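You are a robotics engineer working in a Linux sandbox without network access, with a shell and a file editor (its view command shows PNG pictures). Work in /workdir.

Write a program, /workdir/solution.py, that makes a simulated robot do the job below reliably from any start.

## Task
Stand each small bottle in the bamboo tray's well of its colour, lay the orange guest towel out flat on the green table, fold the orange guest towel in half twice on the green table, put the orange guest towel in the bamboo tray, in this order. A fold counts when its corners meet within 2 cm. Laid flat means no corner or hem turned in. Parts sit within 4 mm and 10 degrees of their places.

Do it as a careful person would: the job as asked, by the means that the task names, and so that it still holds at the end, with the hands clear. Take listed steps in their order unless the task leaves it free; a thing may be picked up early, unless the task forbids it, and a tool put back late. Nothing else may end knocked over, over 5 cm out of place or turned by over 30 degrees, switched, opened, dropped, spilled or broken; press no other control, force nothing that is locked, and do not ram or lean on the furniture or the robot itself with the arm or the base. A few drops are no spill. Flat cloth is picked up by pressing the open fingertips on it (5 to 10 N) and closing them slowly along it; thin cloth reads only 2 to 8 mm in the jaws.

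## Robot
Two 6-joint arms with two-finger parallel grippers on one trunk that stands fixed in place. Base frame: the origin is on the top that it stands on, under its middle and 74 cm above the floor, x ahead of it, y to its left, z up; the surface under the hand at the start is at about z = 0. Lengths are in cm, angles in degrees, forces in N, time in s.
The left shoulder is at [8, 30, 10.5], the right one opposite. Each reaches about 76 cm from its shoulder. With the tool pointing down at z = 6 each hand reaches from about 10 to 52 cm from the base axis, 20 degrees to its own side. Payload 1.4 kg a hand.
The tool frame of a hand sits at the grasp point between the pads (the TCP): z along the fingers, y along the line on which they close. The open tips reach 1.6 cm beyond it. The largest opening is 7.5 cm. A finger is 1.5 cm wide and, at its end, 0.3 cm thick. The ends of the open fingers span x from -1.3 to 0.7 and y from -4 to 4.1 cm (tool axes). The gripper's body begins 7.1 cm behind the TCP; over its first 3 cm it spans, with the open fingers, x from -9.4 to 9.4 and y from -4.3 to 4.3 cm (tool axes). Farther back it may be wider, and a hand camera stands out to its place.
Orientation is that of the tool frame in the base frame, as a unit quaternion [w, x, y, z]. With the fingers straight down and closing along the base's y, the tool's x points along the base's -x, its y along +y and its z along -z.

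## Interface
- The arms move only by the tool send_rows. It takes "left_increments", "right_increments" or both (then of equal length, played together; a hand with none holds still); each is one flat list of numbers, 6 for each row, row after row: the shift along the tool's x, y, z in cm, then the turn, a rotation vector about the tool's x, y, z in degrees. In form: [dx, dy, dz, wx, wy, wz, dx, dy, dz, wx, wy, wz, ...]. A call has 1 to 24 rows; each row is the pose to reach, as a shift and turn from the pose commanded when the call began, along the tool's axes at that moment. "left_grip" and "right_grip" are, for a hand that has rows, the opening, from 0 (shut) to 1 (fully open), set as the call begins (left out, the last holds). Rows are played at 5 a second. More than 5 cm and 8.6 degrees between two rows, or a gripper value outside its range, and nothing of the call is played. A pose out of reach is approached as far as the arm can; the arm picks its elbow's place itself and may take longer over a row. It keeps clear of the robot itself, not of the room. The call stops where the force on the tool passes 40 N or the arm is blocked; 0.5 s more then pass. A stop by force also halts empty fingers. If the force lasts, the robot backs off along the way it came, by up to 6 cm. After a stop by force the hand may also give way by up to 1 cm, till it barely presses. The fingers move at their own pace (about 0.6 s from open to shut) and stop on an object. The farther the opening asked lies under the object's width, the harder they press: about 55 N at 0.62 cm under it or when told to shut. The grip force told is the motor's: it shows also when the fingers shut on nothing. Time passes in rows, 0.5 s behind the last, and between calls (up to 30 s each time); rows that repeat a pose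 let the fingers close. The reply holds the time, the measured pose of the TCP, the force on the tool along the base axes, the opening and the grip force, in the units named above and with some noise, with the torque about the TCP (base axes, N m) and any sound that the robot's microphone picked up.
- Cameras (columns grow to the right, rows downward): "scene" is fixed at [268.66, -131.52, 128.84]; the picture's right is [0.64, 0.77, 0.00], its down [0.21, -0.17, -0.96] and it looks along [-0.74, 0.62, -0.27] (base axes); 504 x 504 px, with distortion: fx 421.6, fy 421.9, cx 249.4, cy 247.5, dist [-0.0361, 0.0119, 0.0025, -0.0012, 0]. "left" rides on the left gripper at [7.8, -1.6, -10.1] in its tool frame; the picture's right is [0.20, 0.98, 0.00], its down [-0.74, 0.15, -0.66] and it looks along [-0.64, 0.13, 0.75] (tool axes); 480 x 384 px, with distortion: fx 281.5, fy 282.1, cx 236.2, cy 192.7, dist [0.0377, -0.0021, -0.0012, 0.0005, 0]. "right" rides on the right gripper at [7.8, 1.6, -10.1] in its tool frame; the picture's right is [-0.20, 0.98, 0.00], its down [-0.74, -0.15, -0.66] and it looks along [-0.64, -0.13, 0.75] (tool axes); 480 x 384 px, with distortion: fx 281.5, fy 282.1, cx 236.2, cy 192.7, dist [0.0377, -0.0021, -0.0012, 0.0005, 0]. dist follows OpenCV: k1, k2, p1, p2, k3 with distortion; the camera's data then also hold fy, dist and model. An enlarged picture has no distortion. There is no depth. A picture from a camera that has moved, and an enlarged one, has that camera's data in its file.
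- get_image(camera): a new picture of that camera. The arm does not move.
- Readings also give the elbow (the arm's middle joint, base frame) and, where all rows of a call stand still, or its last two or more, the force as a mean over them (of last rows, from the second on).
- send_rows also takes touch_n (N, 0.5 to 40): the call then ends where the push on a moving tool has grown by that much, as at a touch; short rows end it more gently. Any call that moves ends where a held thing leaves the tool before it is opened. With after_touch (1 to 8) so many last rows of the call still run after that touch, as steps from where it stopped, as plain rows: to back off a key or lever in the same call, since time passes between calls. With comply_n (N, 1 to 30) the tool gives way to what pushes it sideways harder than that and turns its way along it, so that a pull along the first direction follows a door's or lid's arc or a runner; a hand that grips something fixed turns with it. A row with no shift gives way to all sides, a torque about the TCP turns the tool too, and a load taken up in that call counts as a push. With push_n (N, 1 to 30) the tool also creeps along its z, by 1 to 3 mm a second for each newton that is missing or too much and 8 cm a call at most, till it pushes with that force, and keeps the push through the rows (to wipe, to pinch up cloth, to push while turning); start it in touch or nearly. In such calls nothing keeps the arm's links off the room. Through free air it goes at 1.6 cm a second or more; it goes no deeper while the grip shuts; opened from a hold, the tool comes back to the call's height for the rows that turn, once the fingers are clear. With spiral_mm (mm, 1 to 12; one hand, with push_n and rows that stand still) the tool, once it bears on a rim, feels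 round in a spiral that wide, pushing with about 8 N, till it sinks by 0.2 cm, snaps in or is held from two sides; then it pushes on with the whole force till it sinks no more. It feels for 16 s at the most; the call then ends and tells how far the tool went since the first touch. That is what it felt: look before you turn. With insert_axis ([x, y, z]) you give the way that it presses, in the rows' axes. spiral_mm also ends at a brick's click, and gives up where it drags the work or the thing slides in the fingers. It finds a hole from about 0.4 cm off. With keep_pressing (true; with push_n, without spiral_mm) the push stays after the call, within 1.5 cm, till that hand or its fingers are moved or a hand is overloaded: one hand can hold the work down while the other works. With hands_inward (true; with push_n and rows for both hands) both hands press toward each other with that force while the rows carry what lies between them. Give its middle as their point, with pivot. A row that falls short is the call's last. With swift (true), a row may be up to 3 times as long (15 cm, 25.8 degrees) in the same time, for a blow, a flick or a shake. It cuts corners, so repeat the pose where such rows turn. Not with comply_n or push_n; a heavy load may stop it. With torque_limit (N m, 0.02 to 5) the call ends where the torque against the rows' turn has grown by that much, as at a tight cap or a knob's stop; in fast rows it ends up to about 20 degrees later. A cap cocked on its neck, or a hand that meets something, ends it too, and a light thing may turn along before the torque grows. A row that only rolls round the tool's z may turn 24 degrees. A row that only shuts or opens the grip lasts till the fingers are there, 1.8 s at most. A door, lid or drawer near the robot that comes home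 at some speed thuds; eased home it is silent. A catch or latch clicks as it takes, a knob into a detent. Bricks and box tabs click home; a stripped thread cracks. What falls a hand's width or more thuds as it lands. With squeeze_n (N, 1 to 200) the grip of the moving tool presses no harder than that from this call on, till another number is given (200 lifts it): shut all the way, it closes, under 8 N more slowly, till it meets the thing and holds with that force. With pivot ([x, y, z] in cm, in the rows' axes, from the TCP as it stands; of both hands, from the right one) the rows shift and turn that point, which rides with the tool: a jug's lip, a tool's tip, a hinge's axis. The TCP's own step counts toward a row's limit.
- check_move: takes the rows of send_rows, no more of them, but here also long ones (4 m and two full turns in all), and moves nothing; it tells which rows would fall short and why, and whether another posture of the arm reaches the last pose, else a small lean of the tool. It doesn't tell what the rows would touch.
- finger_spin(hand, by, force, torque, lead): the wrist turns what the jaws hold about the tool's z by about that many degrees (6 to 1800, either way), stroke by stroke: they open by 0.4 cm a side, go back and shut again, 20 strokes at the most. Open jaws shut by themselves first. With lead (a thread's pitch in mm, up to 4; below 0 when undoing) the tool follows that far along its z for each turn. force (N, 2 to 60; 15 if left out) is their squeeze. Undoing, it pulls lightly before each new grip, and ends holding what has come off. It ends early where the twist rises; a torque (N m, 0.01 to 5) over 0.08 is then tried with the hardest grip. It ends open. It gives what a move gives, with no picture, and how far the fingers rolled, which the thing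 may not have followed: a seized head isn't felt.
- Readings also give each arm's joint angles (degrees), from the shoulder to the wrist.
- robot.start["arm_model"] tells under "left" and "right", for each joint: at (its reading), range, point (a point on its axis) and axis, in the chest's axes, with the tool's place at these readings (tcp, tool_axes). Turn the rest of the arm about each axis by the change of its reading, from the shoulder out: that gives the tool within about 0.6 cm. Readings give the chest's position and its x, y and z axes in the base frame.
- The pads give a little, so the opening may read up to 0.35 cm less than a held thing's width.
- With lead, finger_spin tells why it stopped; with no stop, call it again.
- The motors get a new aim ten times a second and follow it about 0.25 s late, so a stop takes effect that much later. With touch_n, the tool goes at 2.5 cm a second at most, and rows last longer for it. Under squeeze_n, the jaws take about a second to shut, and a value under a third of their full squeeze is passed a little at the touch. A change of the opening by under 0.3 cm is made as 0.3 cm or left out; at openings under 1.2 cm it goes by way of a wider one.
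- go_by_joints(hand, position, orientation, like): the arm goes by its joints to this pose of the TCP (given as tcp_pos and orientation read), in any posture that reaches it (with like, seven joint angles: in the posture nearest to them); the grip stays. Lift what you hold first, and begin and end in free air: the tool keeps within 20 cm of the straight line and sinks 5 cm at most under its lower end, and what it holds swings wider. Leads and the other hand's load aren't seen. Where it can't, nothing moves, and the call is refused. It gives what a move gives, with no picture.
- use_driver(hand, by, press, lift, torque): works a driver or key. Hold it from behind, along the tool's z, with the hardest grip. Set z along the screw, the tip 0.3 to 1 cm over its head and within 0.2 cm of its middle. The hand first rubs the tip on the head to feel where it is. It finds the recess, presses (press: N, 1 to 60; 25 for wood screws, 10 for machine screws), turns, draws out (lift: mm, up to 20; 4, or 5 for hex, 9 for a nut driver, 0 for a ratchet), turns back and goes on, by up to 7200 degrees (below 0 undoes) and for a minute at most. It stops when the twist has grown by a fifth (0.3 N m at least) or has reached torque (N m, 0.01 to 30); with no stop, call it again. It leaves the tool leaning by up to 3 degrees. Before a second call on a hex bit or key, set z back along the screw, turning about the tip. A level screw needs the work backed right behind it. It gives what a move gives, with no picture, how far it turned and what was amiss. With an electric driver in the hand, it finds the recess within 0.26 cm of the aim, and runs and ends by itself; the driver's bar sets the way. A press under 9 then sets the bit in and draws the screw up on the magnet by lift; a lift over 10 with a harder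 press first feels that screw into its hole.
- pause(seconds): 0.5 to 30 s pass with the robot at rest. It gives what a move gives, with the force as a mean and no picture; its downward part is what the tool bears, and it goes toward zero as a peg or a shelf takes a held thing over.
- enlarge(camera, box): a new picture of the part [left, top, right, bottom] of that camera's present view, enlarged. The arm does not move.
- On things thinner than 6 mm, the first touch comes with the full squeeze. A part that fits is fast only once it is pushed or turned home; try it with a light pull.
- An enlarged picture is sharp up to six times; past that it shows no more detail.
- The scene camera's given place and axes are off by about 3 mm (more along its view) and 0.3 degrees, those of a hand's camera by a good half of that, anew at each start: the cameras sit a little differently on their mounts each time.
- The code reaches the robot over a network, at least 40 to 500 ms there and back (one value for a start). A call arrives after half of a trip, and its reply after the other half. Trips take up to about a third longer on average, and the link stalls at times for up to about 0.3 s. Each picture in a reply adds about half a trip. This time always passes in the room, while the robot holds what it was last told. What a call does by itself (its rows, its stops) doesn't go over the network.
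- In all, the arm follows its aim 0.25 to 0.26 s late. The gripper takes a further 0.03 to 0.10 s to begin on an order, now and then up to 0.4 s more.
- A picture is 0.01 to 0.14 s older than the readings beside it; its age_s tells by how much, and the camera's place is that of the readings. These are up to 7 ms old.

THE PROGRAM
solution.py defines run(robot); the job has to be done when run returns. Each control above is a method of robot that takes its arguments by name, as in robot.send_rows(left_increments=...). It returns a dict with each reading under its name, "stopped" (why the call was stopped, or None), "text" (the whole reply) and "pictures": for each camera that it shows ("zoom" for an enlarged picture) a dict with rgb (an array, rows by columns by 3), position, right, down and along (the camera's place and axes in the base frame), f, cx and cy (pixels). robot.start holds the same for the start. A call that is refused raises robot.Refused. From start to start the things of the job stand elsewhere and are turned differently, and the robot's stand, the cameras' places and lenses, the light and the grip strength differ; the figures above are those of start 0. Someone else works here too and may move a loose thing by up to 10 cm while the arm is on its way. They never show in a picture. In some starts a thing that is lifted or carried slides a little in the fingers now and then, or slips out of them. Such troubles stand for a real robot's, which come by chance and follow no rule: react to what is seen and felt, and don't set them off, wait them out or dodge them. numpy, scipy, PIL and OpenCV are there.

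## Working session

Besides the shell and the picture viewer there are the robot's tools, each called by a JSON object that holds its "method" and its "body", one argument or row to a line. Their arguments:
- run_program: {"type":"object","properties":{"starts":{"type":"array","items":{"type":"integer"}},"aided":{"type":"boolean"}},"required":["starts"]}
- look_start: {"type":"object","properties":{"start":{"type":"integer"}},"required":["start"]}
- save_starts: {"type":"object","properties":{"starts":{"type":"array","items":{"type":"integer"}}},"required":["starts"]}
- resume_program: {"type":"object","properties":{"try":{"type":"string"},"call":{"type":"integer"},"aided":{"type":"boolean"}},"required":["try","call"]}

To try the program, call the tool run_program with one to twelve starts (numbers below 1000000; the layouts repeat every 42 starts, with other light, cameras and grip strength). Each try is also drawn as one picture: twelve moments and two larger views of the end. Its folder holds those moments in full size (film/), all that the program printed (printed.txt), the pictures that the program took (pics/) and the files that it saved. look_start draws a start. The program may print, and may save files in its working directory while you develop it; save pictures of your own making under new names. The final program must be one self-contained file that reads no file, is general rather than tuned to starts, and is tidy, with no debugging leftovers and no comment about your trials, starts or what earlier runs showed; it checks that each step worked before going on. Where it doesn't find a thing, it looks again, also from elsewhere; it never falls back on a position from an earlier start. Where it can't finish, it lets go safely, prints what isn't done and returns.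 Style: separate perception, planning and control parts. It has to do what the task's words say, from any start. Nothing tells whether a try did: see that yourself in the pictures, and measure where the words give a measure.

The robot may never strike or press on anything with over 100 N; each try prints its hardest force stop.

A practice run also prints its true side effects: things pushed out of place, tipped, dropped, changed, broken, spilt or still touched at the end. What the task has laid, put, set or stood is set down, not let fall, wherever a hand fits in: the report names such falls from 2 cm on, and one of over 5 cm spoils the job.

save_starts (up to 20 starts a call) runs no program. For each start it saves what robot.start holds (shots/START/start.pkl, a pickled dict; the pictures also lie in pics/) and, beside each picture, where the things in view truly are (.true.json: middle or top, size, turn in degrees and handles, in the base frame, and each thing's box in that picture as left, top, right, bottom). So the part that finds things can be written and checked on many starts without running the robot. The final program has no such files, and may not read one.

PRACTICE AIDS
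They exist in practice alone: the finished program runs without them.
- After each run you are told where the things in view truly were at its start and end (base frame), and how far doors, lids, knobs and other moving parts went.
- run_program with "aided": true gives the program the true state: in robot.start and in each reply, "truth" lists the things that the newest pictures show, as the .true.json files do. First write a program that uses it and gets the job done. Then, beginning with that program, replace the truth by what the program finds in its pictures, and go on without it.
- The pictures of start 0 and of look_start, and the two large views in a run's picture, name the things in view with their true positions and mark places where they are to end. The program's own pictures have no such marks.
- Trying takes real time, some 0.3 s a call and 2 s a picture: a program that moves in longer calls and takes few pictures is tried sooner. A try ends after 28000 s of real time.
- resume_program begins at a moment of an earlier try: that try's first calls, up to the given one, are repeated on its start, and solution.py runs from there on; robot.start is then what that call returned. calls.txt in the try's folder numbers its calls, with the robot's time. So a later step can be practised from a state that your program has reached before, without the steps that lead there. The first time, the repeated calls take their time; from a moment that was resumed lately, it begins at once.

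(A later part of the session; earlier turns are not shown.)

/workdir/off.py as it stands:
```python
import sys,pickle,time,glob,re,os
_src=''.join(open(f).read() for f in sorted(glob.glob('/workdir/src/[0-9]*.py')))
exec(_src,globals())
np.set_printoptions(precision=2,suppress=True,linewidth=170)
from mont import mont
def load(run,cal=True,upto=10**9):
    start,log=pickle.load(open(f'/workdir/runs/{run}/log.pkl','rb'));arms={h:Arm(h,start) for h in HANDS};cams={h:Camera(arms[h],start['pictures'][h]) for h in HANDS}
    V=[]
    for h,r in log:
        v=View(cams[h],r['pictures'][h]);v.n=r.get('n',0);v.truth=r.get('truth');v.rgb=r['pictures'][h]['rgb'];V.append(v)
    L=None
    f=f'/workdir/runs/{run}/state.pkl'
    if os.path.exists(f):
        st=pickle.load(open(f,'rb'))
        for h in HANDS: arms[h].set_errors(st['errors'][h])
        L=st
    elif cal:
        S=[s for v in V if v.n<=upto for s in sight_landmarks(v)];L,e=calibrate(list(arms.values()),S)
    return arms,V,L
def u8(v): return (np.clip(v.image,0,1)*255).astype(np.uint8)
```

```bash
cd /workdir; cat src/40_control.py src/45_skills.py src/50_survey.py src/70_main.py
```

```text
# ======================================================================================
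# Control: paths played as rows, touching, gripping
# ======================================================================================

ROW_TURN, ROWS_PER_CALL = 7.2, 24
FAST, SLOW = 4.0, 1.5


class Motion:
    """Drives the arms in true poses, through their calibrated models."""

    def __init__(self, robot):
        self.robot = robot
        self.readings = robot.start
        self.arms = {hand: Arm(hand, robot.start) for hand in HANDS}

    def joints(self, hand):
        return self.arms[hand].read_joints(*tool_reading(self.readings, hand))

    def pose(self, hand):
        return self.arms[hand].pose(self.joints(hand))

    def width(self, hand):
        return self.readings[hand + "_width"]

    def force(self, hand):
        return np.array(self.readings.get(hand + "_mean force") or self.readings[hand + "_wrist_force"])

    def play(self, rows, grips=None, **options):
        """Plays up to 24 rows of joints a hand, from where the hands are; False if it was stopped."""
        for hand, joints in rows.items():
            origin, frame = tool_reading(self.readings, hand)
            places, axes = self.arms[hand].read_pose(joints)
            steps = np.hstack([(places - origin) @ frame, to_rotvec(frame.T @ axes)])
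            options[hand + "_increments"] = steps.ravel().tolist()
        for hand, opening in (grips or {}).items():
            options[hand + "_grip"] = float(np.clip(opening / FULL_OPENING, 0, 1))
        try:
            self.readings = self.robot.send_rows(**options)
        except self.robot.Refused as refusal:
            raise Setback(f"a move was refused: {refusal}") from None
        return not self.readings["stopped"]

    def follow(self, paths, pace=FAST, grips=None, **options):
        """Follows finely sampled joint paths together, at `pace` cm a row at most."""
        paths = {hand: resampled(path, 6 * len(path)) for hand, path in paths.items()}
        efforts = []
        for hand, path in paths.items():
            places, axes = self.arms[hand].read_pose(path)
            turns = norm(to_rotvec(np.swapaxes(axes[:-1], -1, -2) @ axes[1:]))
            efforts.append(np.maximum(norm(np.diff(places, axis=0)) / pace, turns / ROW_TURN))
        progress = np.concatenate([[0], np.cumsum(np.max(efforts, axis=0) + 1e-9)])
        reached = 0.0
        while reached < progress[-1]:
            last = self.call_end(paths, progress, reached)
            count = int(np.ceil(last - reached)) + 2
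            speeds = np.minimum(np.minimum(np.arange(1, count + 1), np.arange(count, 0, -1)), 3)
            marks = reached + np.cumsum([0, *speeds]) / speeds.sum() * (last - reached)
            rows = {}
            for hand, path in paths.items():
                joints = np.column_stack([np.interp(marks, progress, joint) for joint in path.T])
                rows[hand] = (joints + np.linspace(1, 0, count + 1)[:, None] ** 2 * (self.joints(hand) - joints[0]))[1:]
            if not self.play(rows, grips, **options):
                return False
            if any(norm(self.pose(hand)[0] - self.arms[hand].pose(joints[-1])[0]) > 3.5 for hand, joints in rows.items()):
                got = marks[1 + sum(joint_distance(joints, self.joints(hand)) for hand, joints in rows.items()).argmin()]
                if not reached + 1 < got < last:
                    return False
                last = got
            reached = last
        return True

    def call_end(self, paths, progress, reached):
        """How far along the paths one call may go. The robot keeps each arm clear of where the other stood as it began."""
        end, then = progress[-1], np.searchsorted(progress, reached)
        if len(paths) == 2:
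            first, second = (self.arms[hand].all_spheres(path[then:], self.width(hand)) for hand, path in paths.items())
            gaps = np.minimum(sphere_gap(first, second[0]), sphere_gap(first[0], second))
            tight = (gaps < np.minimum(1.5, sphere_gap(first, second) - 0.7)) & (progress[then:] > reached + 0.5)
            end = min(progress[then:][tight], default=end)
        calls = 1 + int((end - reached) / (ROWS_PER_CALL - 2))
        return end if calls == 1 else reached + (end - reached) / calls

    def line(self, hand, waypoints):
        """The joint path straight through (place, axes) waypoints; axes of None are kept."""
        place, axes = self.pose(hand)
        share = np.linspace(0, 1, 25)[1:, None]
        places, frames = [place[None]], [axes[None]]
        for goal, goal_axes in waypoints:
            goal_axes = axes if goal_axes is None else goal_axes
            places.append(place + share * (goal - place))
            frames.append(axes @ from_rotvec(share * to_rotvec(axes.T @ goal_axes)))
            place, axes = goal, goal_axes
        return self.arms[hand].reach(np.concatenate(places), np.concatenate(frames))

    def glide(self, waypoints, pace=FAST, grips=None, **options):
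        return self.follow({hand: self.line(hand, way) for hand, way in waypoints.items()}, pace, grips, **options)

    def shift(self, shifts, pace=SLOW, grips=None, **options):
        return self.glide({hand: [(self.pose(hand)[0] + by, None)] for hand, by in shifts.items()},
                          pace, grips, **options)

    def hold_still(self, hands, rows=3, grips=None, **options):
        return self.play({hand: np.tile(self.joints(hand), (rows, 1)) for hand in hands}, grips, **options)

    def set_jaws(self, grips, rows=3, **options):
        return self.hold_still(grips, rows, grips, **options)

    def settle(self, hand, place, axes, within=0.07):
        """Creeps up on a pose until the readings agree with it or something resists; gives the miss."""
        for _ in range(4):
            if norm(self.pose(hand)[0] - place) < within or norm(self.force(hand)) > 7:
                break
            self.glide({hand: [(place, axes)]}, SLOW)
        return norm(self.pose(hand)[0] - place)


class Skills(Motion):
    """Moves that need a plan: travelling, looking, reaching down."""

    def __init__(self, robot):
        super().__init__(robot)
        self.cameras = {hand: Camera(self.arms[hand], robot.start["pictures"][hand]) for hand in HANDS}
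        self.random = np.random.default_rng(0)

    def body(self, hand):
        return self.arms[hand].all_spheres(self.joints(hand), self.width(hand))

    def gap(self, hand, joints):
        """How far an arm in these postures stays from the other one."""
        return sphere_gap(self.arms[hand].all_spheres(joints), self.body(OTHER[hand])).min()

    def clearance(self, hand, floor=TRAVEL_FLOOR, **more):
        neighbour = self.body(OTHER[hand])
        return lambda joints: self.arms[hand].clearance(joints, neighbour=neighbour, floor=floor, **more)

    def rise(self, hand, height=HOVER):
        place = self.pose(hand)[0]
        if place[2] < height - 1:
            self.glide({hand: [(at_height(place, height), None)]})

    def travel(self, hand, goal, opening=None):
        """Takes an empty hand over everything on the table to a posture."""
        self.rise(hand)
        path = plan_travel(self.joints(hand), goal, self.clearance(hand), self.random)
        moved = self.follow({hand: path}, grips=None if opening is None else {hand: opening})
        if not moved or joint_distance(self.joints(hand), goal) > 15:
            raise Setback(f"the {hand} arm was stopped on its way")

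    def park(self, hand):
        """Draws an arm back to its own side."""
        try:
            self.travel(hand, parked(hand), FULL_OPENING)
        except Setback:
            self.unfold(hand)
            self.travel(hand, parked(hand), FULL_OPENING)

    def withdraw(self):
        """Parks both arms: first one that can rise freely, and of two such the one that is nearer to its own side."""
        def urgency(hand):
            place = self.pose(hand)[0]
            return min(self.gap(hand, self.line(hand, [(at_height(place, max(place[2], HOVER)), None)])[-12:]), 2), SIDE[hand] * place[1]

        for hand in sorted(HANDS, key=urgency, reverse=True):
            self.park(hand)

    def unfold(self, hand):
        """Frees an arm that has come too close to the robot: up, and away from its shoulder."""
        arm, joints = self.arms[hand], self.joints(hand)
        tries = joints + self.random.normal(size=(300, 6)) * 12
        tries = tries[(arm.joint_margin(tries) > 2) & (arm.pose(tries)[0][:, 2] > self.pose(hand)[0][2])]
        gaps = self.clearance(hand, 0.0)(np.linspace(joints, tries, 5)[1:]).sum(axis=0)
        if len(tries):
            self.follow({hand: np.linspace(joints, tries[gaps.argmax()], 12)}, SLOW)

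    def snap(self, hand):
        return View(self.cameras[hand], self.robot.get_image(camera=hand)["pictures"][hand])

    def view_from(self, hand, joints):
        self.travel(hand, joints, FULL_OPENING)
        self.hold_still([hand], 1)
        return self.snap(hand)

    def viewpoints(self, hand, targets, distances, steepness):
        """Postures to look from, with what each shows of the targets and how finely."""
        arm = self.arms[hand]
        joints = view_candidates(arm, targets, distances, steepness, self.clearance(hand), self.random)
        shown = visibility(self.cameras[hand], joints, targets, hiding=self.body(OTHER[hand]))
        return joints, shown, sharpness(arm, joints, targets)

# ======================================================================================
# The job
# ======================================================================================


def persist(step, attempts, recover=None):
    """Runs a step until it works out, with a recovery before each new attempt."""
    for attempt in range(attempts):
        try:
            if attempt and recover:
                recover()
            return step()
        except Setback as setback:
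            if attempt == attempts - 1:
                raise
            print(f"Trying again: {setback}.")


class Scene:
    """What the robot knows of the table, and the looking that keeps it up to date."""

    def __init__(self, skills):
        self.skills = skills
        self.table = self.tray = None
        self.bottles = {}

    def blocks(self, without=None):
        bottles = [bottle.block() for colour, bottle in self.bottles.items() if colour != without]
        if without is None or self.bottles[without].stands:
            return [self.table.clutter, self.tray.block] + bottles
        return [self.table.clutter.without(self.bottles[without].block(), 5.5).without(self.tray.block, 2.5), self.tray.walls] + bottles

    def is_seated(self, colour):
        bottle = self.bottles[colour]
        return bottle.stands and norm(bottle.foot - at_height(self.tray.wells[colour], TRAY_FLOOR)) < 0.9

    def cover(self, hand, cells, most, distances=(35, 60)):
        """Views by one hand that together show as many of these points as they can."""
        joints, shown, fineness = self.skills.viewpoints(hand, cells, distances, 45)
        shown &= fineness > 0.3
        views = []
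        while len(views) < most and shown.sum(axis=1).max(initial=0) > len(cells) / 80:
            best = (shown.sum(axis=1) / len(cells) - joint_distance(joints, self.skills.joints(hand)) / 6000).argmax()
            views.append(self.skills.view_from(hand, joints[best]))
            shown = shown & ~shown[best]
        return views

    def scan(self):
        """Views of the whole workspace, each arm covering its own side."""
        views = []
        for hand in HANDS:
            cells = at_height(np.mgrid[6:66:4, -8:72:4].reshape(2, -1).T * [1, SIDE[hand]], 0)
            views += self.cover(hand, cells[norm(cells - self.skills.arms[hand].base) > 14], 5)
            self.skills.park(hand)
        return views

    def study(self, hand, places, count, distances, steepness):
        """Views of some points from very different postures."""
        joints, shown, _ = self.skills.viewpoints(hand, places, distances, steepness)
        if not shown.any():
            return []
        share = shown.mean(axis=1)
        postures = diverse(joints[share >= 0.8 * share.max()], count, self.skills.joints(hand))
        return [self.skills.view_from(hand, posture) for posture in postures]

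    def survey(self):
        """Finds the wells and the bottles, calibrates both arms on them and maps the table."""
        arms = list(self.skills.arms.values())
        scan = self.scan()
        sightings = [sighting for view in scan for sighting in sight_landmarks(view)]
        places = agreed_places(sightings)
        groups = [np.array([place for name, place in places.items() if name[0] == kind]) for kind in ("well", "cap")]
        if not all(len(group) for group in groups):
            raise Setback("the wells or the bottles are not to be seen")
        for hand in HANDS:
            near, far = sorted(groups, key=lambda group: -SIDE[hand] * group[:, 1].mean())
            views = self.study(hand, near, 9, (18, 40), 45) + self.study(hand, far, 2, (28, 50), 35)
            sightings += [sighting for view in views for sighting in sight_landmarks(view)]
            self.skills.park(hand)
        places, misses = calibrate(arms, sightings)
        if np.mean(misses < 3) < 0.8 or len(places) < 2 * len(COLOURS):
            raise Setback("the views of the wells and the bottles do not agree")
        self.bottles = {colour: bottle_under(places["cap", colour]) for colour in COLOURS}
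        self.tray = Tray({colour: places["well", colour] for colour in COLOURS}, scan)
        self.table = TableMap(scan)

    def sight_wells(self, views, reach):
        """Pairs of where a well was and where its ring, or the bottle in it, shows now."""
        pairs = []
        for view, (colour, well) in itertools.product(views, self.tray.wells.items()):
            seen = find_well(view, colour, well, reach, 0.45)
            if seen is None and self.is_seated(colour):
                seen = find_cap(view, colour, TRAY_FLOOR + BOTTLE_HEIGHT, well, reach + 1)
            if seen is not None:
                pairs.append((well[:2], seen[:2]))
        return np.array(pairs).reshape(-1, 2, 2)

    def find_tray(self):
        """Looks for the row of wells again; bottles that stand in it have moved with it."""
        seated = [colour for colour in COLOURS if self.is_seated(colour)]
        for spread in (5, 12):
            wells = np.array(list(self.tray.wells.values()))
            hand = nearest_hand(wells.mean(axis=0))
            around = (wells[[0, -1], None] + at_height(spread * direction(np.arange(0, 360, 90)), 0)).reshape(-1, 3)
            views = self.study(hand, np.vstack([wells, around]), 3, (22, 45), 50)
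            self.skills.park(hand)
            move = fit_plane_move(self.sight_wells(views, 13))
            if move is not None:
                self.tray = Tray({colour: at_height(move(well), TRAY_TOP) for colour, well in self.tray.wells.items()}, views)
                self.bottles.update({colour: Bottle(at_height(self.tray.wells[colour], TRAY_FLOOR), UP) for colour in seated})
                return views
        raise Setback("the wells are not to be seen")

    def check_wells(self):
        """Looks for each bottle whose cap does not show over its well."""
        missing = set(COLOURS)
        for _ in range(2):
            views = self.find_tray()
            for view, colour in itertools.product(views, list(missing)):
                well = self.tray.wells[colour]
                cap = find_cap(view, colour, TRAY_FLOOR + BOTTLE_HEIGHT, well, 2.0)
                if cap is not None and norm((cap - well)[:2]) < 0.9:
                    missing.discard(colour)
            if not missing:
                return
        scan = self.scan()
        for colour in missing:
            self.find_bottle(colour, scan)

    def find_bottle(self, colour, scan):
        """Looks for a bottle where it last was, then wherever its colour shows."""
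        last = self.bottles[colour].point(GRIP_HEIGHT)
        patches = [place for view in scan for place in view.patches(colour, 3.0, 25)]
        places = [last] + sorted(patches, key=lambda place: norm(place - last))
        for _ in range(4):
            if not places:
                break
            place, hand = places[0], nearest_hand(places[0])
            targets = np.vstack([plane_grid(place, 4, 4, z).reshape(-1, 3) for z in (0, BOTTLE_HEIGHT)])
            views = self.study(hand, targets, 4, (20, 36), 58)
            self.skills.park(hand)
            bottle = views and (find_standing_bottle(views, colour, place) or find_lying_bottle(views, colour, place))
            if bottle:
                self.bottles[colour] = bottle
                return
            places = [other for other in places if norm((other - place)[:2]) > 6]
        raise Setback(f"the {colour} bottle is not to be seen")

    def review(self):
        """Maps the table anew and looks for the tray and for each bottle that is not where it was."""
        scan = self.scan()
        self.table = TableMap(scan)
        self.find_tray()
        for colour, bottle in self.bottles.items():
            caps = [find_cap(view, colour, bottle.cap[2], bottle.cap, 2.0) for view in scan if bottle.stands]
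            if not self.is_seated(colour) and not any(cap is not None and norm(cap - bottle.cap) < 0.5 for cap in caps):
                self.find_bottle(colour, scan)

    def map_middle(self):
        """Maps the table between the arms anew, with second looks at what has not shown."""
        views, cells = [], at_height(np.mgrid[8:64:2, -50:51:2].reshape(2, -1).T, 0)
        cells = cells[(self.table.inside(cells) > -1) | (cells[:, 0] < 30)]
        for most in (3, 2, 1):
            for hand in HANDS:
                own = cells[cells[:, 1] * SIDE[hand] > -4]
                if len(own) > 5:
                    views += self.cover(hand, own, most)
                    self.skills.park(hand)
            self.table = TableMap(views)
            cells = self.table.unseen[::5]
            cells = cells[(cells[:, 0] > 13) & (np.abs(cells[:, 1]) < 45) & (self.tray.side_distance(cells) > 0)]
        return views


def run(robot):
    skills = Skills(robot)
    scene = Scene(skills)
    bottles, towel = BottleWork(skills, scene), TowelWork(skills, scene)
    steps = [("finding the wells and the bottles", lambda: persist(scene.survey, 3), skills.withdraw),
             ("standing the bottles in their wells", bottles.run, bottles.free_hands),
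             ("laying the towel flat, folding it and putting it in the tray", towel.run, towel.free_hands),
             ("the last check of the bottles", bottles.run, bottles.free_hands)]
    for index, (_, step, let_go) in enumerate(steps):
        try:
            step()
        except Setback as setback:
            with contextlib.suppress(Setback):
                let_go()
            print(f"Giving up: {setback}. Not done: " + "; ".join(name for name, _, _ in steps[index:]) + ".")
            return
    print("Done: the bottles stand in their wells and the folded towel lies in the tray.")
```

```bash
cd /workdir; cat exp/common.py exp/tw.py exp/e26.py exp/e25.py; cat t55.py; ls runs/054_start54; grep -v "^n[0-9]" runs/054_start54/printed.txt | head -60
```

```text
# ---------------- dev helpers
import time,pickle,os,sys
np.set_printoptions(precision=2,suppress=True,linewidth=170)
class Dev:
    def __init__(s,robot,m=None):
        s.r=robot;s.t0=time.time();s.truth=robot.start.get('truth')
        if 'left' not in robot.start.get('pictures',{}) or 'right' not in robot.start.get('pictures',{}):
            P={}
            for h in HANDS: r=robot.get_image(camera=h);P[h]=r['pictures'][h]
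            robot.start=dict(robot.pause(seconds=0.5));robot.start['pictures']=P
        s.m=m or Motion(robot)
    def say(s,tag,*hands):
        l=s.m.readings
        for h in hands or HANDS:
            p,R=s.m.pose(h);print(f"{tag} {h[0]} t={l['clock']:.0f} p={p} z={R[:,2]} F={s.m.force(h)} w={l[h+'_width']} g={l[h+'_grip_force']} {l['stopped'] or ''}",flush=True)
    def zoom(s,c=(33,0,8),half=36):
        k=s.sc=getattr(s,'sc',None) or s.r.start['pictures'].get('scene') or s.r.get_image(camera='scene')['pictures']['scene']
        X=np.array([k['right'],k['down'],k['along']])@(np.array(c)-k['position']);u=X[:2]/X[2]*k['f']+[k['cx'],k['cy']];r=half/X[2]*k['f']
        r=s.r.enlarge(camera='scene',box=[int(v) for v in np.clip([u[0]-r,u[1]-r,u[0]+r,u[1]+r],0,503)])
        if r.get('truth'): s.truth=r['truth']
    def pic(s,h):
        r=s.r.get_image(camera=h)
        if r.get('truth'): s.truth=r['truth']
        return r['pictures'][h]
    def towel(s,tag='',**kw):
        s.zoom(**kw)
        for o in s.truth or []:
            if 'towel' in o['name']:
                C=np.array(o['own_corners']);print(tag,'TOWEL',o['own_corners'],'top',o['top_z'],'open',o['lies_open'],'edges',norm(C-np.roll(C,-1,0)),flush=True);return C
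    def goq(s,goals):
        s.m.follow({h:np.linspace(s.m.joints(h),q,40) for h,q in goals.items()})
    def pinch(s,T,opening=3.5,push=7,look=False,above=4):
        """T: hand -> (xy, axes)"""
        m=s.m
        m.glide({h:[(at_height(p,2+above),R)] for h,(p,R) in T.items()},grips={h:opening for h in T})
        m.shift({h:-UP*(above-1.5) for h in T});s.say('near',*T)
        m.hold_still(T,10,push_n=push);s.say('push',*T)
        if look:[s.pic(h) for h in T]
        m.set_jaws({h:0 for h in T},6,push_n=push);s.say('shut',*T)
REST=np.array([0,-5,95,85,0,0.])
class Tap:
    def __init__(s,r): s.r=r;s.log=[];s.start=r.start;s.Refused=r.Refused;s.n=0;s.truth=None;s.trace=[]
    def __getattr__(s,n):
        f=getattr(s.r,n)
        def g(**k):
            r=f(**k);s.n+=1
            if r.get('truth'): s.truth=r['truth']
            if n=='get_image' and k['camera']!='scene': s.log.append((k['camera'],{'pictures':r['pictures'],'truth':r.get('truth'),'n':s.n}))
            if 'clock' in r: s.trace.append((s.n,n,k,{a:b for a,b in r.items() if a not in('pictures','truth','text')}))
            if r.get('stopped') and 'sank and' not in r['stopped']: print('STOPPED',s.n,r['stopped'][:90])
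            return r
        return g
    def save(s): pickle.dump((dict(s.start),s.log),open('log.pkl','wb'));pickle.dump(s.trace,open('trace.pkl','wb'))

def save_state(k,sc,name='state.pkl'):
    pickle.dump(dict(errors={h:k.arms[h].errors for h in HANDS},wells=sc.tray.wells,along=sc.tray.along,bottles={c:(b.foot,b.axis) for c,b in sc.bottles.items()}),open(name,'wb'))
def restore(robot,run):
    """Skills and Scene of an earlier run, for a resumed program"""
    start,log=pickle.load(open(f'/workdir/runs/{run}/log.pkl','rb'));st=pickle.load(open(f'/workdir/runs/{run}/state.pkl','rb'))
    now=robot.pause(seconds=0.5);robot.start=start;k=Skills(robot);k.readings=now
    for h in HANDS:k.arms[h].set_errors(st['errors'][h])
    sc=Scene(k);scan=[View(k.cameras[h],r['pictures'][h]) for h,r in log[:10]]
    sc.table=TableMap(scan);sc.tray=Tray(st['wells'],scan);sc.tray.__init__(st['wells'],scan);sc.bottles={c:Bottle(*b) for c,b in st['bottles'].items()}
    save_state(k,sc);return k,sc
def guarded(f):
    def run(robot):
        import traceback
        robot=Tap(robot)
        try: f(robot)
        except Exception as e: print('FAILED',robot.n,repr(e),[f'{t.name}:{t.lineno}' for t in traceback.extract_tb(e.__traceback__)][1:])
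        finally: robot.save()
    return run

import glob
A=np.array
CAL={17:'021_start17',26:'021_start26',14:'023_start14',1:'023_start1',3:'020_start3',8:'020_start8',**{n:f'053_start{n}' for n in (0,4,7,11,16,20,22,28,29,32,37,39)}}
def boot(robot,n=None):
    """Skills, Scene, Dev with a calibration saved earlier for the same start (n: for resumed programs)"""
    if n is None:
        for n,run in CAL.items():
            st=pickle.load(open(f'/workdir/shots/{n}/start.pkl','rb'))
            if norm(A(st['pictures']['scene']['position'])-robot.start['pictures']['scene']['position'])<0.01: break
        else: raise Exception('no calibration')
    k,sc=restore(robot,CAL[n]);d=Dev(robot,k);d.n=n
    return k,sc,d
def over(k,h,c,dist=(38,55),spread=(22,15)):
    T=at_height(A(c)[:2]+np.mgrid[-1:2,-1:2].reshape(2,-1).T*spread,0)
    J,shown,f=k.viewpoints(h,T,dist,55)
    return k.view_from(h,J[(shown.sum(1)+f.min(1)*2-joint_distance(J,k.joints(h))/300).argmax()])
def grab(k,d,T,opening=3.5,push=7,look=False):
    """T: hand -> (xy, yaw)"""
    P={}
    for h,(p,yaw) in T.items():
        arm=k.arms[h];q=arm.reach(at_height(p,3.0),tool_axes(yaw));R=arm.pose(q)[1]
        if k.pose(h)[0][2]>9 and norm(k.pose(h)[0][:2]-p[:2])>8: k.travel(h,arm.reach(at_height(p,HOVER),R),opening)
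        P[h]=(p,R)
    d.pinch(P,opening,push,look,above=5)
def draw(o,name,marks=(),site=None):
    c=o.border.mean(0);g=plane_grid(c,32,.125,.3)[::-1,::-1]
    best=max(o.views,key=lambda v:v.sample(v.mask('towel'),at_height(FINE_CELLS[o.mask][::50],.3)).sum())
    im=np.ascontiguousarray((np.clip(best.sample(best.image,g),0,1)*255).astype(np.uint8))
    px=lambda p:np.round(np.stack([(c[1]+32-A(p)[...,1])*8,(c[0]+32-A(p)[...,0])*8],-1)).astype(np.int32)
    for p in px(o.border[::3]):
        if 0<=p.min() and p.max()<513: im[p[1],p[0]]=(0,0,255)
    for q in o.corners[:8]:
        cv2.circle(im,tuple(px(q.tip).tolist()),4,(255,255,255),1);cv2.putText(im,f'{q.doubt:.1f} {q.runs[0]:.0f}/{q.runs[1]:.0f}',tuple((px(q.tip)+[5,-4]).tolist()),0,.4,(255,255,255),1)
    for i,p in enumerate(marks): cv2.putText(im,str(i),tuple((px(p)+[-4,4]).tolist()),0,.45,(0,0,0),2)
    if site: cv2.polylines(im,[px(site.point(A([22,22,-22,-22]),A([14.5,-14.5,-14.5,14.5])))],True,(0,255,255),1)
    os.makedirs('pics',exist_ok=True);cv2.imwrite(f'pics/o_{name}.png',im[...,::-1])
def corners(robot):
    for o in robot.truth or []:
        if 'towel' in o['name']: return A(o['own_corners']),o
    return np.zeros((4,3)),dict(lies_open=0,top_z=0)
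def show(robot,W,tag):
    C,o=corners(robot);draw(W.outline,f'{robot.n:03d}_{tag}',C,W.site)
    print(tag,'n',robot.n,'C',C.tolist(),'open',o['lies_open'],'top',o['top_z'],'area',round(W.outline.area),flush=True);return C
SITES={17:(A([36.,0]),0),14:(A([36,-5.]),0),3:(A([36.,0]),0),8:(A([36.,-1]),0),1:(A([36.,-2]),3),26:(A([35.,-4]),0),32:(A([39.,-18]),-3),39:(A([35.,15]),0)}
def wboot(robot,n=None):
    k,sc,d=boot(robot,n);W=TowelWork(k,sc);sc.bottles.update({c+'2':Bottle(at_height(w,TRAY_FLOOR),UP) for c,w in sc.tray.wells.items()});W.site=Site(*SITES[d.n]);return k,sc,d,W
def nearest(o,p): return min(o.corners,key=lambda c:norm(c.tip-A(p)[:2]))
def both(d): [d.pic(h) for h in HANDS]

def sheet_line(W,yaw=None):
    S=W.outline.sheet(W.site.yaw if yaw is None else yaw);print('  sheet',S.centre,round(S.yaw,1),S.size,[(c.tip.round(1).tolist(),round(float(c.doubt),1)) for c in S.corners.values()],'rag',round(S.raggedness,1),flush=True);return S
def trace_work(W,d,zoom=True,pics=False,cy=None):
    """prints after takes, carries and releases"""
    k=W.skills
    def wrapm(name,after):
        f=getattr(W,name)
        def g(*a,**kw):
            r=None
            try: r=f(*a,**kw);return r
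            finally: after(r)
        setattr(W,name,g)
    def st(tag): print(' ',tag,d.r.n,*(f"{h[0]} {W.tips(h).round(1)} w{k.width(h)}" for h in W.held),flush=True)
    def tw(tag):
        if zoom: d.towel('   '+tag,c=(34,W.site.centre[1] if cy is None else cy,6),half=24)
    def shut(r):
        st('shut')
        if pics:[d.pic(h) for h in W.held]
    wrapm('shut',shut);wrapm('shift_seen',lambda r:print('  shift',r));wrapm('tension',lambda r:print('  T',round(W.span(),1),np.round(r,1),end=''))
    if zoom: wrapm('carry',lambda r:(st('carry'),tw('')))
    wrapm('let_go',lambda r:tw('open'))

def hook(W,name,after,before=None):
    f=getattr(W,name)
    def g(*a,**kw):
        if before: before(*a,**kw)
        r=f(*a,**kw);after(r);return r
    setattr(W,name,g)
def trace_spread(robot,W,d,verbose=False):
    k=W.skills;st={'C':np.zeros((4,3)),'stage':0}
    def looked(o):
        C,t=corners(robot);st['C']=C;st['open']=t['lies_open'];draw(W.outline,f'{robot.n:03d}',C,W.site)
    def reviewed(stage):
        C=st['C'];o=W.outline;S=W.sheet();was=st['stage']
        print(f" n{robot.n} t{k.readings['clock']:.0f} S{was}>{stage} {st['open']}",end='')
        if was or st['open']>.9: print(f" sz {S.size.round(1)} rag {S.raggedness:.1f}",end='')
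        if was:
            L=S.local(C);two=W.expected[1]==2;i=np.argsort(C[:,2]+10*(L[:,1]>0)*two);D=norm(C[:,None,:2]-C[:,:2]);E=W.expected[0]
            off=L[i[[1,3]]]-L[i[[0,2]]] if two else L[i[1:]]-L[i[0]]
            print(f' at {S.centre.round()} {S.yaw:.0f} off',*('(%.1f %.1f)'%tuple(p) for p in off),'d',np.sort(D,1)[:,1].max().round(1) if two else D.max().round(1),end='')
            d.zoom(c=(*S.centre,2),half=17)
        print(flush=True)
    def chosen(G):
        print(' ',*(f"c{norm(st['C'][:,:2]-p.point).argmin()}+{norm(st['C'][:,:2]-p.point).min():.0f}" for h,(p,q) in G.items()),end=' ')
    def stretched(span):
        print(f'span {span:.1f}',end='')
        if verbose: d.zoom(c=(42,W.site.centre[1],22),half=32)
    def folded(sheet,fold,grips):
        print(f'  fold {fold.pull:.0f}',end=' ')
    hook(W,'look',looked);hook(W,'review',reviewed,lambda stage:st.update(stage=stage));hook(W,'seize',lambda r:0,chosen);hook(W,'stretch',stretched);hook(W,'fold',lambda r:0,folded)
    hook(W,'draw_in',lambda r:print(' DRAW',r,end=''));hook(W,'shake_out',lambda r:0,lambda:print('  SHAKE',end=''))
    hook(W,'prepare',lambda r:print('site',W.site.centre,W.site.yaw));hook(W,'shut',lambda r:print('w',*(k.width(h) for h in W.held),end=' '))

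def which(robot):
    k=robot.get_image(camera='scene')['pictures']['scene']
    for n in CAL:
        st=pickle.load(open(f'/workdir/shots/{n}/start.pkl','rb'))
        if norm(A(st['pictures']['scene']['position'])-k['position'])<0.01: return n
def snapper(robot,W,d,S):
    def snap(tag,hands=None):
        hands=list(W.held) if hands is None else hands
        C,_=corners(robot);c=np.mean([W.tips(h) for h in hands],0) if hands else C.mean(0)
        d.zoom(c=at_height(c,max(c[2]-8,3)),half=22);C,o=corners(robot)
        f=lambda P:' '.join('(%.1f %.1f %.1f)'%(*S.local(p),p[2]) for p in P)
        print(f'   {tag} {robot.n} C',f(C),'|',f([W.tips(h) for h in hands]),'d %.1f'%norm(C[:,None,:2]-C[:,:2]).max(),o['lies_open'],flush=True)
    return snap
def top_view(W,d,hand='left'):
    W.expected=ideal_sheet(W.scene.tray.bed,heading(W.scene.tray.along),SHEET_SIZES[3]),4
    W.review(3)
TOWEL_MOVES=13
@guarded
def run(robot):
    k=Skills(robot);sc=Scene(k);d=Dev(robot,k);B=BottleWork(k,sc);W=TowelWork(k,sc)
    persist(sc.survey,3);save_state(k,sc)
    B.run();print('bottles done',robot.n,k.readings['clock'],flush=True);save_state(k,sc)
    trace_spread(robot,W,d);W.run();B.run();print('DONE',robot.n,k.readings['clock'])
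def phases(robot,W,d):
    k=W.skills;st={}
    def snap(tag):
        S=st['S'];d.zoom(c=(*W.expected[0].centre,4),half=26);C,_=corners(robot)
        f=lambda P:' '.join('(%.1f %.1f %.1f)'%(*S.local(p),p[2]) for p in P)
        print(f'   {tag} {robot.n} C',f(C),'|',f([W.tips(h) for h in st['h']]),flush=True)
    def begin(grips,**kw): st['S']=W.sheet();st['h']=list(grips);snap('pre  ');print('   pinch',*(st['S'].local(p.point).round(1) for p,q in grips.values()),*(yaw_and_slant(k.arms[h].pose(q)[1]).round() for h,(p,q) in grips.items()))
    hook(W,'take',lambda r:snap('taken'),begin);hook(W,'carry',lambda r:snap('carry'));hook(W,'let_go',lambda r:snap('open '))
@guarded
def run(robot):
    k,sc,d,W=wboot(robot,which(robot));trace_spread(robot,W,d);phases(robot,W,d)
    W.site=Site(*{1:(A([36,-2.5]),0),8:(A([36,-1.5]),0),3:(A([36.5,0]),0),14:(A([37.5,-4.5]),0),26:(A([33.5,-1.5]),0),17:(A([35,0.]),0)}[d.n])
    W.expected=ideal_sheet(W.site.centre,W.site.yaw,SHEET_SIZES[1]),1
    stage=W.review(0)
    for i in range(5):
        (0,W.halve,W.quarter,W.stow)[stage]();stage=W.review(stage)
        if stage in (0,4): break
    print('DONE')
"""true corners at each picture where they changed: t55.py run a b"""
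import sys,pickle,numpy as np
np.set_printoptions(precision=1,suppress=True,linewidth=170)
run,a,b=sys.argv[1],int(sys.argv[2]),int(sys.argv[3]);run='053_start'+run if '_' not in run else run
st,log=pickle.load(open(f'runs/{run}/log.pkl','rb'));last=0
for h,v in log:
    o=[o for o in v['truth'] or [] if 'towel' in o['name']]
    if a<=v['n']<=b and o:
        C=np.array(o[0]['own_corners'])
        if np.abs(C-last).max()>.15: print(v['n'],h[0],C.tolist(),o[0]['top_z'])
        last=C
print({k:x for k,x in o[0].items()} if len(sys.argv)>4 else '')
calls.txt
film
film.png
log.pkl
pics
printed.txt
solution.py
state.pkl
trace.pkl
Trying again: the pink bottle has slid too far in the jaws.
Trying again: the pink bottle does not go into its well.
Trying again: the pink bottle does not go into its well.
Trying again: the pink bottle does not go into its well.
Trying again: the pink bottle does not go into its well.
STOPPED 561 stopped in row 8 (left hand): the held thing left the tool; the commanded pose is now the 
Trying again: the pink bottle did not get there.
STOPPED 629 stopped in row 5 (left hand): the held thing left the tool; the commanded pose is now the 
Trying again: the pink bottle did not get there.
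Trying again: the pink bottle does not go into its well.
Trying again: the pink bottle does not go into its well.
Trying again: the pink bottle does not go into its well.
Trying again: the pink bottle does not go into its well.
Trying again: the pink bottle does not go into its well.
Trying again: the pink bottle does not go into its well.
Trying again: the pink bottle does not go into its well.
Trying again: the pink bottle does not go into its well.
Trying again: the pink bottle does not go into its well.
Trying again: the pink bottle does not go into its well.
Trying again: the pink bottle does not go into its well.
bottles done 1551 2826.2
site [38.   4.5] 0
  c2+6 c3+1 w 0.49 0.38 span 31.5 n1653 t2992 S0>0 0.76
  c3+1 c0+2 w 0.35 0.24 span 25.0 n1696 t3072 S0>1 1.0 sz [43.  27.6] rag 0.5
  fold 11 w 0.27 0.24  n1724 t3130 S1>2 0.53 sz [21.4 28.7] rag 0.5 at [38.  4.] 7 off (-0.8 -1.4) (-0.4 -2.3) d 2.3
w 0.65  n1749 t3172 S2>2 0.52 sz [21.3 28.3] rag 0.6 at [30.  4.] 34 off (-0.8 -1.4) (-1.0 -2.2) d 2.4
  fold 0 STOPPED 1759 stopped in row 3 (left hand): the held thing left the tool; the commanded pose is now the 
w 0.41 0.38  n1789 t3235 S2>3 0.28 sz [22.7 14.5] rag 1.1 at [35. -1.] 29 off (-0.5 -0.9) (-0.3 -1.3) (0.4 1.6) d 3.0
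w 0.92  n1826 t3300 S3>4 0.26 sz [21.9 14.6] rag 1.8 at [34. 36.] 3 off (-0.4 -0.5) (0.0 0.3) (0.8 2.9) d 3.5
DONE 1838 3318.6
```

```bash
cd /workdir; cat tr.py bt.py; python3 - <<'E'
import pickle,numpy as np
tr=pickle.load(open('runs/054_start54/trace.pkl','rb'))
for n,name,k,r in tr:
    if 'spiral_mm' in k:
        print(n,r['clock'],k['spiral_mm'],r['left_tcp_pos'],r['left_orientation'],r['left_width'],r.get('stopped'))
E
```

```text
from off import *
run=sys.argv[1];a,b=int(sys.argv[2]),int(sys.argv[3])
start,log=pickle.load(open(f'runs/{run}/log.pkl','rb'));arms={h:Arm(h,start) for h in HANDS};st=pickle.load(open(f'runs/{run}/state.pkl','rb'))
for h in HANDS:arms[h].set_errors(st['errors'][h])
for n,name,k,r in pickle.load(open(f'runs/{run}/trace.pkl','rb')):
    if a<=n<=b:
        o={x:y for x,y in k.items() if 'incr' not in x}
        for h in HANDS:
            if h+'_increments' in k:
                q=arms[h].read_joints(*tool_reading(r,h));p,R=arms[h].pose(q)
                print(n,h[0],f"rows {len(k[h+'_increments'])//6}",'p',p.round(2),'q',q.round(0).astype(int),'F',np.round(r.get(h+'_mean force') or r[h+'_wrist_force'],1),'w',r[h+'_width'],{x.replace('left_','').replace('right_',''):np.round(y,2).tolist() for x,y in o.items()} or '',(r['stopped'] or '')[25:70])
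"""bt.py run colourword from to : true bottle place per picture + hand state"""
import sys,pickle,numpy as np
np.set_printoptions(precision=2,suppress=True,linewidth=170)
run,word,a,b=sys.argv[1],sys.argv[2],int(sys.argv[3]),int(sys.argv[4])
st,log=pickle.load(open(f'runs/{run}/log.pkl','rb'));T=pickle.load(open(f'runs/{run}/trace.pkl','rb'))
rows=[]
for cam,r in log:
    o=[o for o in r['truth'] or [] if word in o['name']]
    if a<=r['n']<=b: rows.append((r['n'],f"PIC {cam} "+(str({k:v for k,v in o[0].items() if k in('centre','size','top_z','yaw','tilt')}) if o else '-')))
for n,name,k,r in T:
    if a<=n<=b:
        hs=[h for h in('left','right') if h+'_increments' in k]
        rows.append((n,f"t{r['clock']:.0f} "+' '.join(f"{h[0]} rows{len(k[h+'_increments'])//6} g{k.get(h+'_grip','-') if isinstance(k.get(h+'_grip','-'),str) else round(k[h+'_grip'],2)} p{np.array(r[h+'_tcp_pos'])} w{r[h+'_width']} gf{r[h+'_grip_force']} F{np.array(r[h+'_wrist_force'])}" for h in hs)+' '+str({x:y for x,y in k.items() if 'incr' not in x and 'grip' not in x} or '')+' '+str(r['stopped'] or '')[:60]+str(r.get('sound',''))))
for n,s in sorted(rows): print(n,s)
133 235.4 4 [16.65, 45.48, 6.0] [-0.009, -0.472, 0.882, 0.007] 2.65 None
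165 303.4 4 [16.21, 41.51, 5.88] [-0.002, -0.647, 0.762, 0.002] 2.65 None
198 373.8 4 [15.98, 37.39, 5.9] [-0.006, -0.65, 0.76, 0.005] 2.65 None
232 439.4 4 [15.73, 32.72, 6.29] [0.028, -0.512, 0.857, 0.054] 2.65 stopped in row 12 (left hand): it sank and bears again, or is held from two sides; the commanded pose is now the measured one
325 587.5 4 [15.33, 28.92, 8.06] [-0.003, 0.412, 0.911, 0.01] 2.65 None
329 603.6 8 [15.34, 28.92, 7.95] [0.0, 0.412, 0.911, 0.011] 2.65 None
398 728.1 4 [15.32, 28.96, 7.91] [0.0, 0.417, 0.909, 0.007] 2.65 None
401 743.0 8 [15.26, 28.95, 7.98] [0.003, 0.414, 0.91, 0.007] 2.65 None
471 858.0 4 [15.37, 28.83, 8.2] [0.001, 0.415, 0.91, 0.009] 2.65 None
473 871.8 8 [15.37, 28.92, 8.17] [0.005, 0.414, 0.91, 0.009] 2.65 None
556 1015.5 4 [15.45, 28.9, 8.12] [0.002, 0.414, 0.91, 0.008] 2.65 None
559 1030.4 8 [15.33, 28.9, 8.25] [-0.002, 0.41, 0.912, 0.008] 2.65 None
706 1272.0 4 [15.5, 28.86, 8.1] [0.003, 0.412, 0.911, 0.01] 2.65 None
710 1288.1 8 [15.38, 28.95, 7.88] [0.002, 0.412, 0.911, 0.006] 2.65 None
783 1413.8 4 [15.49, 28.92, 8.13] [0.007, 0.416, 0.909, 0.008] 2.65 None
786 1428.7 8 [15.35, 28.81, 8.13] [0.002, 0.413, 0.911, 0.01] 2.65 None
858 1552.6 4 [15.32, 28.97, 8.04] [-0.001, 0.409, 0.912, 0.011] 2.65 None
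861 1567.6 8 [15.34, 28.96, 8.13] [-0.005, 0.415, 0.91, 0.01] 2.65 None
930 1680.5 4 [15.52, 28.88, 8.04] [0.004, 0.416, 0.909, 0.005] 2.65 None
934 1696.6 8 [15.39, 28.92, 8.01] [0.006, 0.412, 0.911, 0.008] 2.65 None
1004 1812.0 4 [15.35, 28.95, 7.79] [0.0, 0.413, 0.911, 0.011] 2.65 None
1007 1826.9 8 [15.27, 29.03, 8.06] [0.002, 0.412, 0.911, 0.008] 2.65 None
1093 1974.4 4 [15.46, 28.87, 7.93] [0.004, 0.412, 0.911, 0.008] 2.65 None
1095 1988.2 8 [15.42, 28.97, 8.03] [-0.001, 0.411, 0.912, 0.007] 2.65 None
1166 2120.1 4 [15.42, 28.86, 8.04] [-0.001, 0.412, 0.911, 0.007] 2.67 None
1169 2135.4 8 [15.31, 28.88, 8.04] [-0.001, 0.412, 0.911, 0.01] 2.65 None
1241 2263.6 4 [15.52, 28.86, 7.92] [0.001, 0.416, 0.91, 0.007] 2.65 None
1244 2278.5 8 [15.38, 28.86, 8.01] [0.0, 0.41, 0.912, 0.009] 2.65 None
1317 2410.5 4 [15.48, 28.83, 8.12] [0.003, 0.414, 0.91, 0.008] 2.65 None
1321 2426.7 8 [15.36, 29.01, 8.04] [0.0, 0.412, 0.911, 0.008] 2.65 None
1391 2542.2 4 [15.43, 28.84, 8.17] [0.001, 0.413, 0.911, 0.009] 2.65 None
1394 2557.1 8 [15.41, 28.97, 7.9] [0.002, 0.412, 0.911, 0.009] 2.65 None
1464 2673.3 4 [15.48, 28.98, 8.03] [0.003, 0.414, 0.91, 0.009] 2.65 None
1468 2689.6 8 [15.35, 28.97, 8.02] [0.001, 0.411, 0.912, 0.009] 2.65 None
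1536 2803.1 4 [15.61, 28.85, 7.94] [-0.001, 0.413, 0.911, 0.007] 2.62 None
```

```bash
cd /workdir; python3 tr.py 054_start54 215 236; python3 tr.py 054_start54 310 332;python3 tr.py 054_start54 1525 1540; python3 bt.py 054_start54 pink 300 335 | grep PIC; python3 - <<'E'
import pickle,numpy as np
st,log=pickle.load(open('runs/054_start54/log.pkl','rb'))
for h,r in log:
    if 318<=r['n']<=325: print(r['n'],[(o['name'],o.get('centre')) for o in r['truth']])
s=pickle.load(open('runs/054_start54/state.pkl','rb'));print(s['wells'],s['errors'])
E
```

```text
215 r rows 4 p [21.08  2.05 12.84] q [62 25 73 81  0  1] F [-1.1 -3.7  0. ] w 4.75  
216 r rows 15 p [ 27.51 -40.93  18.9 ] q [-25  -5  95  80   0   0] F [ 2.6 -0.4  1.5] w 7.45 {'grip': 1.0} 
217 l rows 14 p [21.01  1.98 13.04] q [-62  20  80  79   1   3] F [-0.3  0.8 -0.9] w 4.81 {'grip': 0.64} 
219 l rows 7 p [21.    1.99  5.82] q [-62  21  95  63   1   3] F [ 0.1 -0.2  0.1] w 4.81  
220 l rows 3 p [21.07  1.95  5.58] q [-62  21  95  63   1   3] F [-1.   0.7  1. ] w 4.81  
221 l rows 4 p [21.1   1.93  5.6 ] q [-62  21  95  63   1   3] F [-0.3 -0.1  1. ] w 2.67 {'grip': 0.0} 
223 l rows 12 p [24.12 22.1  10.37] q [-19  -8 117  70   1  24] F [-1.5 -0.1 -2.3] w 2.67  
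225 l rows 10 p [15.89 33.05 10.54] q [ 29 -30 131  79   1  31] F [ 1.1 -0.2  0.2] w 2.67  
226 l rows 3 p [15.87 33.   10.63] q [ 29 -31 131  79   1  32] F [ 0.6 -0.5 -0.6] w 2.67  
228 l rows 4 p [15.76 33.13  8.95] q [ 31 -31 135  75   1  31] F [ 0.6 -1.5  0.5] w 2.67  
229 l rows 3 p [15.87 33.    8.7 ] q [ 30 -31 136  75   1  31] F [1.1 0.  0.7] w 2.67  
230 l rows 3 p [15.88 33.02  8.81] q [ 30 -31 135  75   1  31] F [ 0.1 -0.6 -0.2] w 2.67  
231 l rows 3 p [15.82 33.17  8.79] q [ 30 -31 135  75   1  31] F [ 0.2 -0.5  0.1] w 2.65  
232 l rows 12 p [15.82 32.54  6.36] q [ 21 -34 142  70   7  41] F [ 0.2 -0.4  5.4] w 2.65 {'push_n': 6, 'spiral_mm': 4} and): it sank and bears again, or is held fro
233 l rows 4 p [15.83 32.58  6.25] q [ 21 -33 142  70   7  41] F [ 0.2 -0.3  3.3] w 2.65 {'push_n': 4} 
234 l rows 3 p [15.78 32.54  6.19] q [ 21 -34 142  70   7  41] F [0.3 0.4 1.1] w 3.86 {'grip': 0.51} 
235 l rows 4 p [15.84 32.63 12.96] q [ 21 -33 126  84   7  41] F [ 0.2 -0.8 -1.2] w 3.86  
311 l rows 15 p [18.26 46.72 14.8 ] q [ 75  -5 109  81 -16  36] F [-0.8  0.  -0.6] w 7.51 {'grip': 1.0} 
312 l rows 15 p [27.7  39.79 18.29] q [25 -5 95 80  0  0] F [-1.8 -0.2 -1.9] w 7.51 {'grip': 1.0} 
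313 l rows 10 p [24.86 18.04 12.94] q [-33  -1 105  76   1   4] F [1.3 0.1 1. ] w 4.81 {'grip': 0.64} 
315 l rows 7 p [25.05 17.84  5.75] q [-33   2 119  60   1   4] F [ 0.  -0.4  0.1] w 4.81  
316 l rows 4 p [25.06 17.93  5.72] q [-33   2 119  59   1   4] F [ 0.3 -0.6  0.8] w 2.65 {'grip': 0.0} 
318 l rows 6 p [21.21 21.71 10.48] q [-32 -12 120  72   1  -9] F [ 1.6 -1.2  0.6] w 2.65  
320 l rows 6 p [15.38 29.02 10.71] q [-21 -33 132  80   1 -28] F [ 1.  -1.   0.7] w 2.65  
321 l rows 3 p [15.33 28.92 10.65] q [-21 -32 132  80   1 -27] F [-0.3  0.5 -0.5] w 2.65  
323 l rows 4 p [15.3  28.94  9.02] q [-21 -33 136  77   1 -27] F [ 0.6 -1.   0.8] w 2.65  
324 l rows 3 p [15.36 28.97  8.95] q [-21 -32 136  77   1 -28] F [-0.6 -0.3 -0.7] w 2.65  
325 l rows 12 p [15.35 28.97  8.08] q [-21 -32 138  75   1 -27] F [ 0.2 -0.3  0.2] w 2.65 {'push_n': 6, 'spiral_mm': 4} 
326 l rows 3 p [15.43 28.97  8.84] q [-21 -33 136  76   1 -28] F [-0.6 -0.9 -2.2] w 2.65  
327 l rows 3 p [15.29 28.84  8.91] q [-22 -33 136  77   1 -27] F [-0.7  0.3 -1.2] w 2.65  
328 l rows 3 p [15.36 28.92  8.94] q [-21 -33 136  77   1 -27] F [ 0.2 -0.6 -0.2] w 2.65  
329 l rows 12 p [15.36 28.97  7.97] q [-21 -33 138  74   1 -27] F [ 0.6 -0.2  0.2] w 2.65 {'push_n': 6, 'spiral_mm': 8} 
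330 l rows 3 p [15.4  28.94  9.29] q [-21 -33 135  77   1 -27] F [ 0.7  0.8 -2.2] w 2.65  
331 l rows 10 p [17.89 11.15  7.57] q [-59   0 116  64   1   0] F [-0.7  2.5  0. ] w 2.65  
1526 l rows 7 p [26.05 18.07  5.75] q [-31   3 117  59   1   3] F [-0.7 -1.   1. ] w 4.81  
1527 l rows 4 p [26.09 18.11  5.67] q [-31   3 117  59   1   2] F [ 0.2 -0.4  0.3] w 2.67 {'grip': 0.0} 
1529 l rows 7 p [20.09 22.11 10.04] q [-34 -15 123  71   1 -13] F [ 0.8 -0.5 -1.3] w 2.62  
1531 l rows 6 p [15.54 28.73 11.57] q [-22 -32 130  82   1 -27] F [ 1.4 -0.7 -0.6] w 2.62  
1532 l rows 3 p [15.51 28.73 11.54] q [-22 -32 130  82   1 -27] F [-1.2 -0.4 -1.2] w 2.62  
1534 l rows 4 p [15.54 29.    9.87] q [-20 -32 134  78   1 -28] F [ 0.3 -0.2  0.5] w 2.62  
1535 l rows 3 p [15.6  28.9   9.82] q [-21 -32 134  78   1 -28] F [-0.5  0.5 -0.1] w 2.62  
1536 l rows 12 p [15.64 28.89  7.96] q [-21 -32 138  74   1 -28] F [ 0.1 -0.3  0.1] w 2.62 {'push_n': 6, 'spiral_mm': 4} 
1537 l rows 4 p [15.63 28.89  7.96] q [-21 -32 138  74   1 -28] F [0.4 0.1 0.4] w 2.62 {'push_n': 4} 
1538 l rows 3 p [15.58 28.82  8.  ] q [-21 -32 138  74   1 -28] F [0.8 0.4 0.7] w 3.83 {'grip': 0.51} 
1539 l rows 4 p [15.71 28.81 12.93] q [-21 -31 126  85   1 -28] F [ 0.1  1.7 -1. ] w 3.83  
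300 PIC right -
304 PIC left -
307 PIC left -
310 PIC left -
314 PIC left -
317 PIC left -
319 PIC left -
322 PIC left -
332 PIC left -
319 [('bamboo tray', [30.0, 35.8, 1.3]), ('small hand cream bottle', [21.3, 21.5, 8.7]), ('small bath foam bottle', [15.8, 32.9, 4.5]), ('orange guest towel', [40.5, -7.4, 2.0]), ('green table', None), ('bamboo tray', None), ('small grey tray', [41.1, -35.2, 0.7]), ('sugar lumps carton', [25.4, 33.9, -25.0]), ('breakfast goods tray', [14.0, 26.0, -30.3])]
322 [('bamboo tray', [30.0, 35.8, 1.3]), ('small hand cream bottle', [15.4, 28.7, 8.9]), ('small bath foam bottle', [15.8, 32.9, 4.5]), ('small shower gel bottle', [16.2, 36.9, 4.5]), ('small sun lotion bottle', [16.5, 40.9, 4.5]), ('orange guest towel', [40.5, -7.4, 2.0]), ('green table', None), ('bamboo tray', None), ('small grey tray', [41.1, -35.2, 0.7]), ('sugar lumps carton', [25.4, 33.9, -25.0]), ('breakfast goods tray', [14.0, 26.0, -30.3])]
{'yellow': array([16.46411942, 41.08395119,  2.6       ]), 'green': array([15.87143863, 32.8899985 ,  2.6       ]), 'blue': array([16.17842136, 36.97244422,  2.6       ]), 'purple': array([16.79201835, 45.16352315,  2.6       ]), 'pink': array([15.54994057, 28.81762972,  2.6       ])} {'left': array([-0.03866107, -0.72325556, -0.97266045,  0.35911882, -0.47707821,
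       -0.29009253,  0.0286522 , -0.45417195,  0.03871746, -0.00594858,
        0.83769151, -0.58149092, -0.7655355 , -0.10201261, -0.22216143,
       -0.74381458]), 'right': array([ 0.21370733, -0.51485843, -0.87655513, -1.29224068, -0.40636475,
       -0.81923989, -0.02865448,  0.45418407,  0.28681965,  0.10509635,
        0.51730719,  0.24939544, -0.18768242,  0.16144013, -0.00868684,
       -0.39165767])}
```

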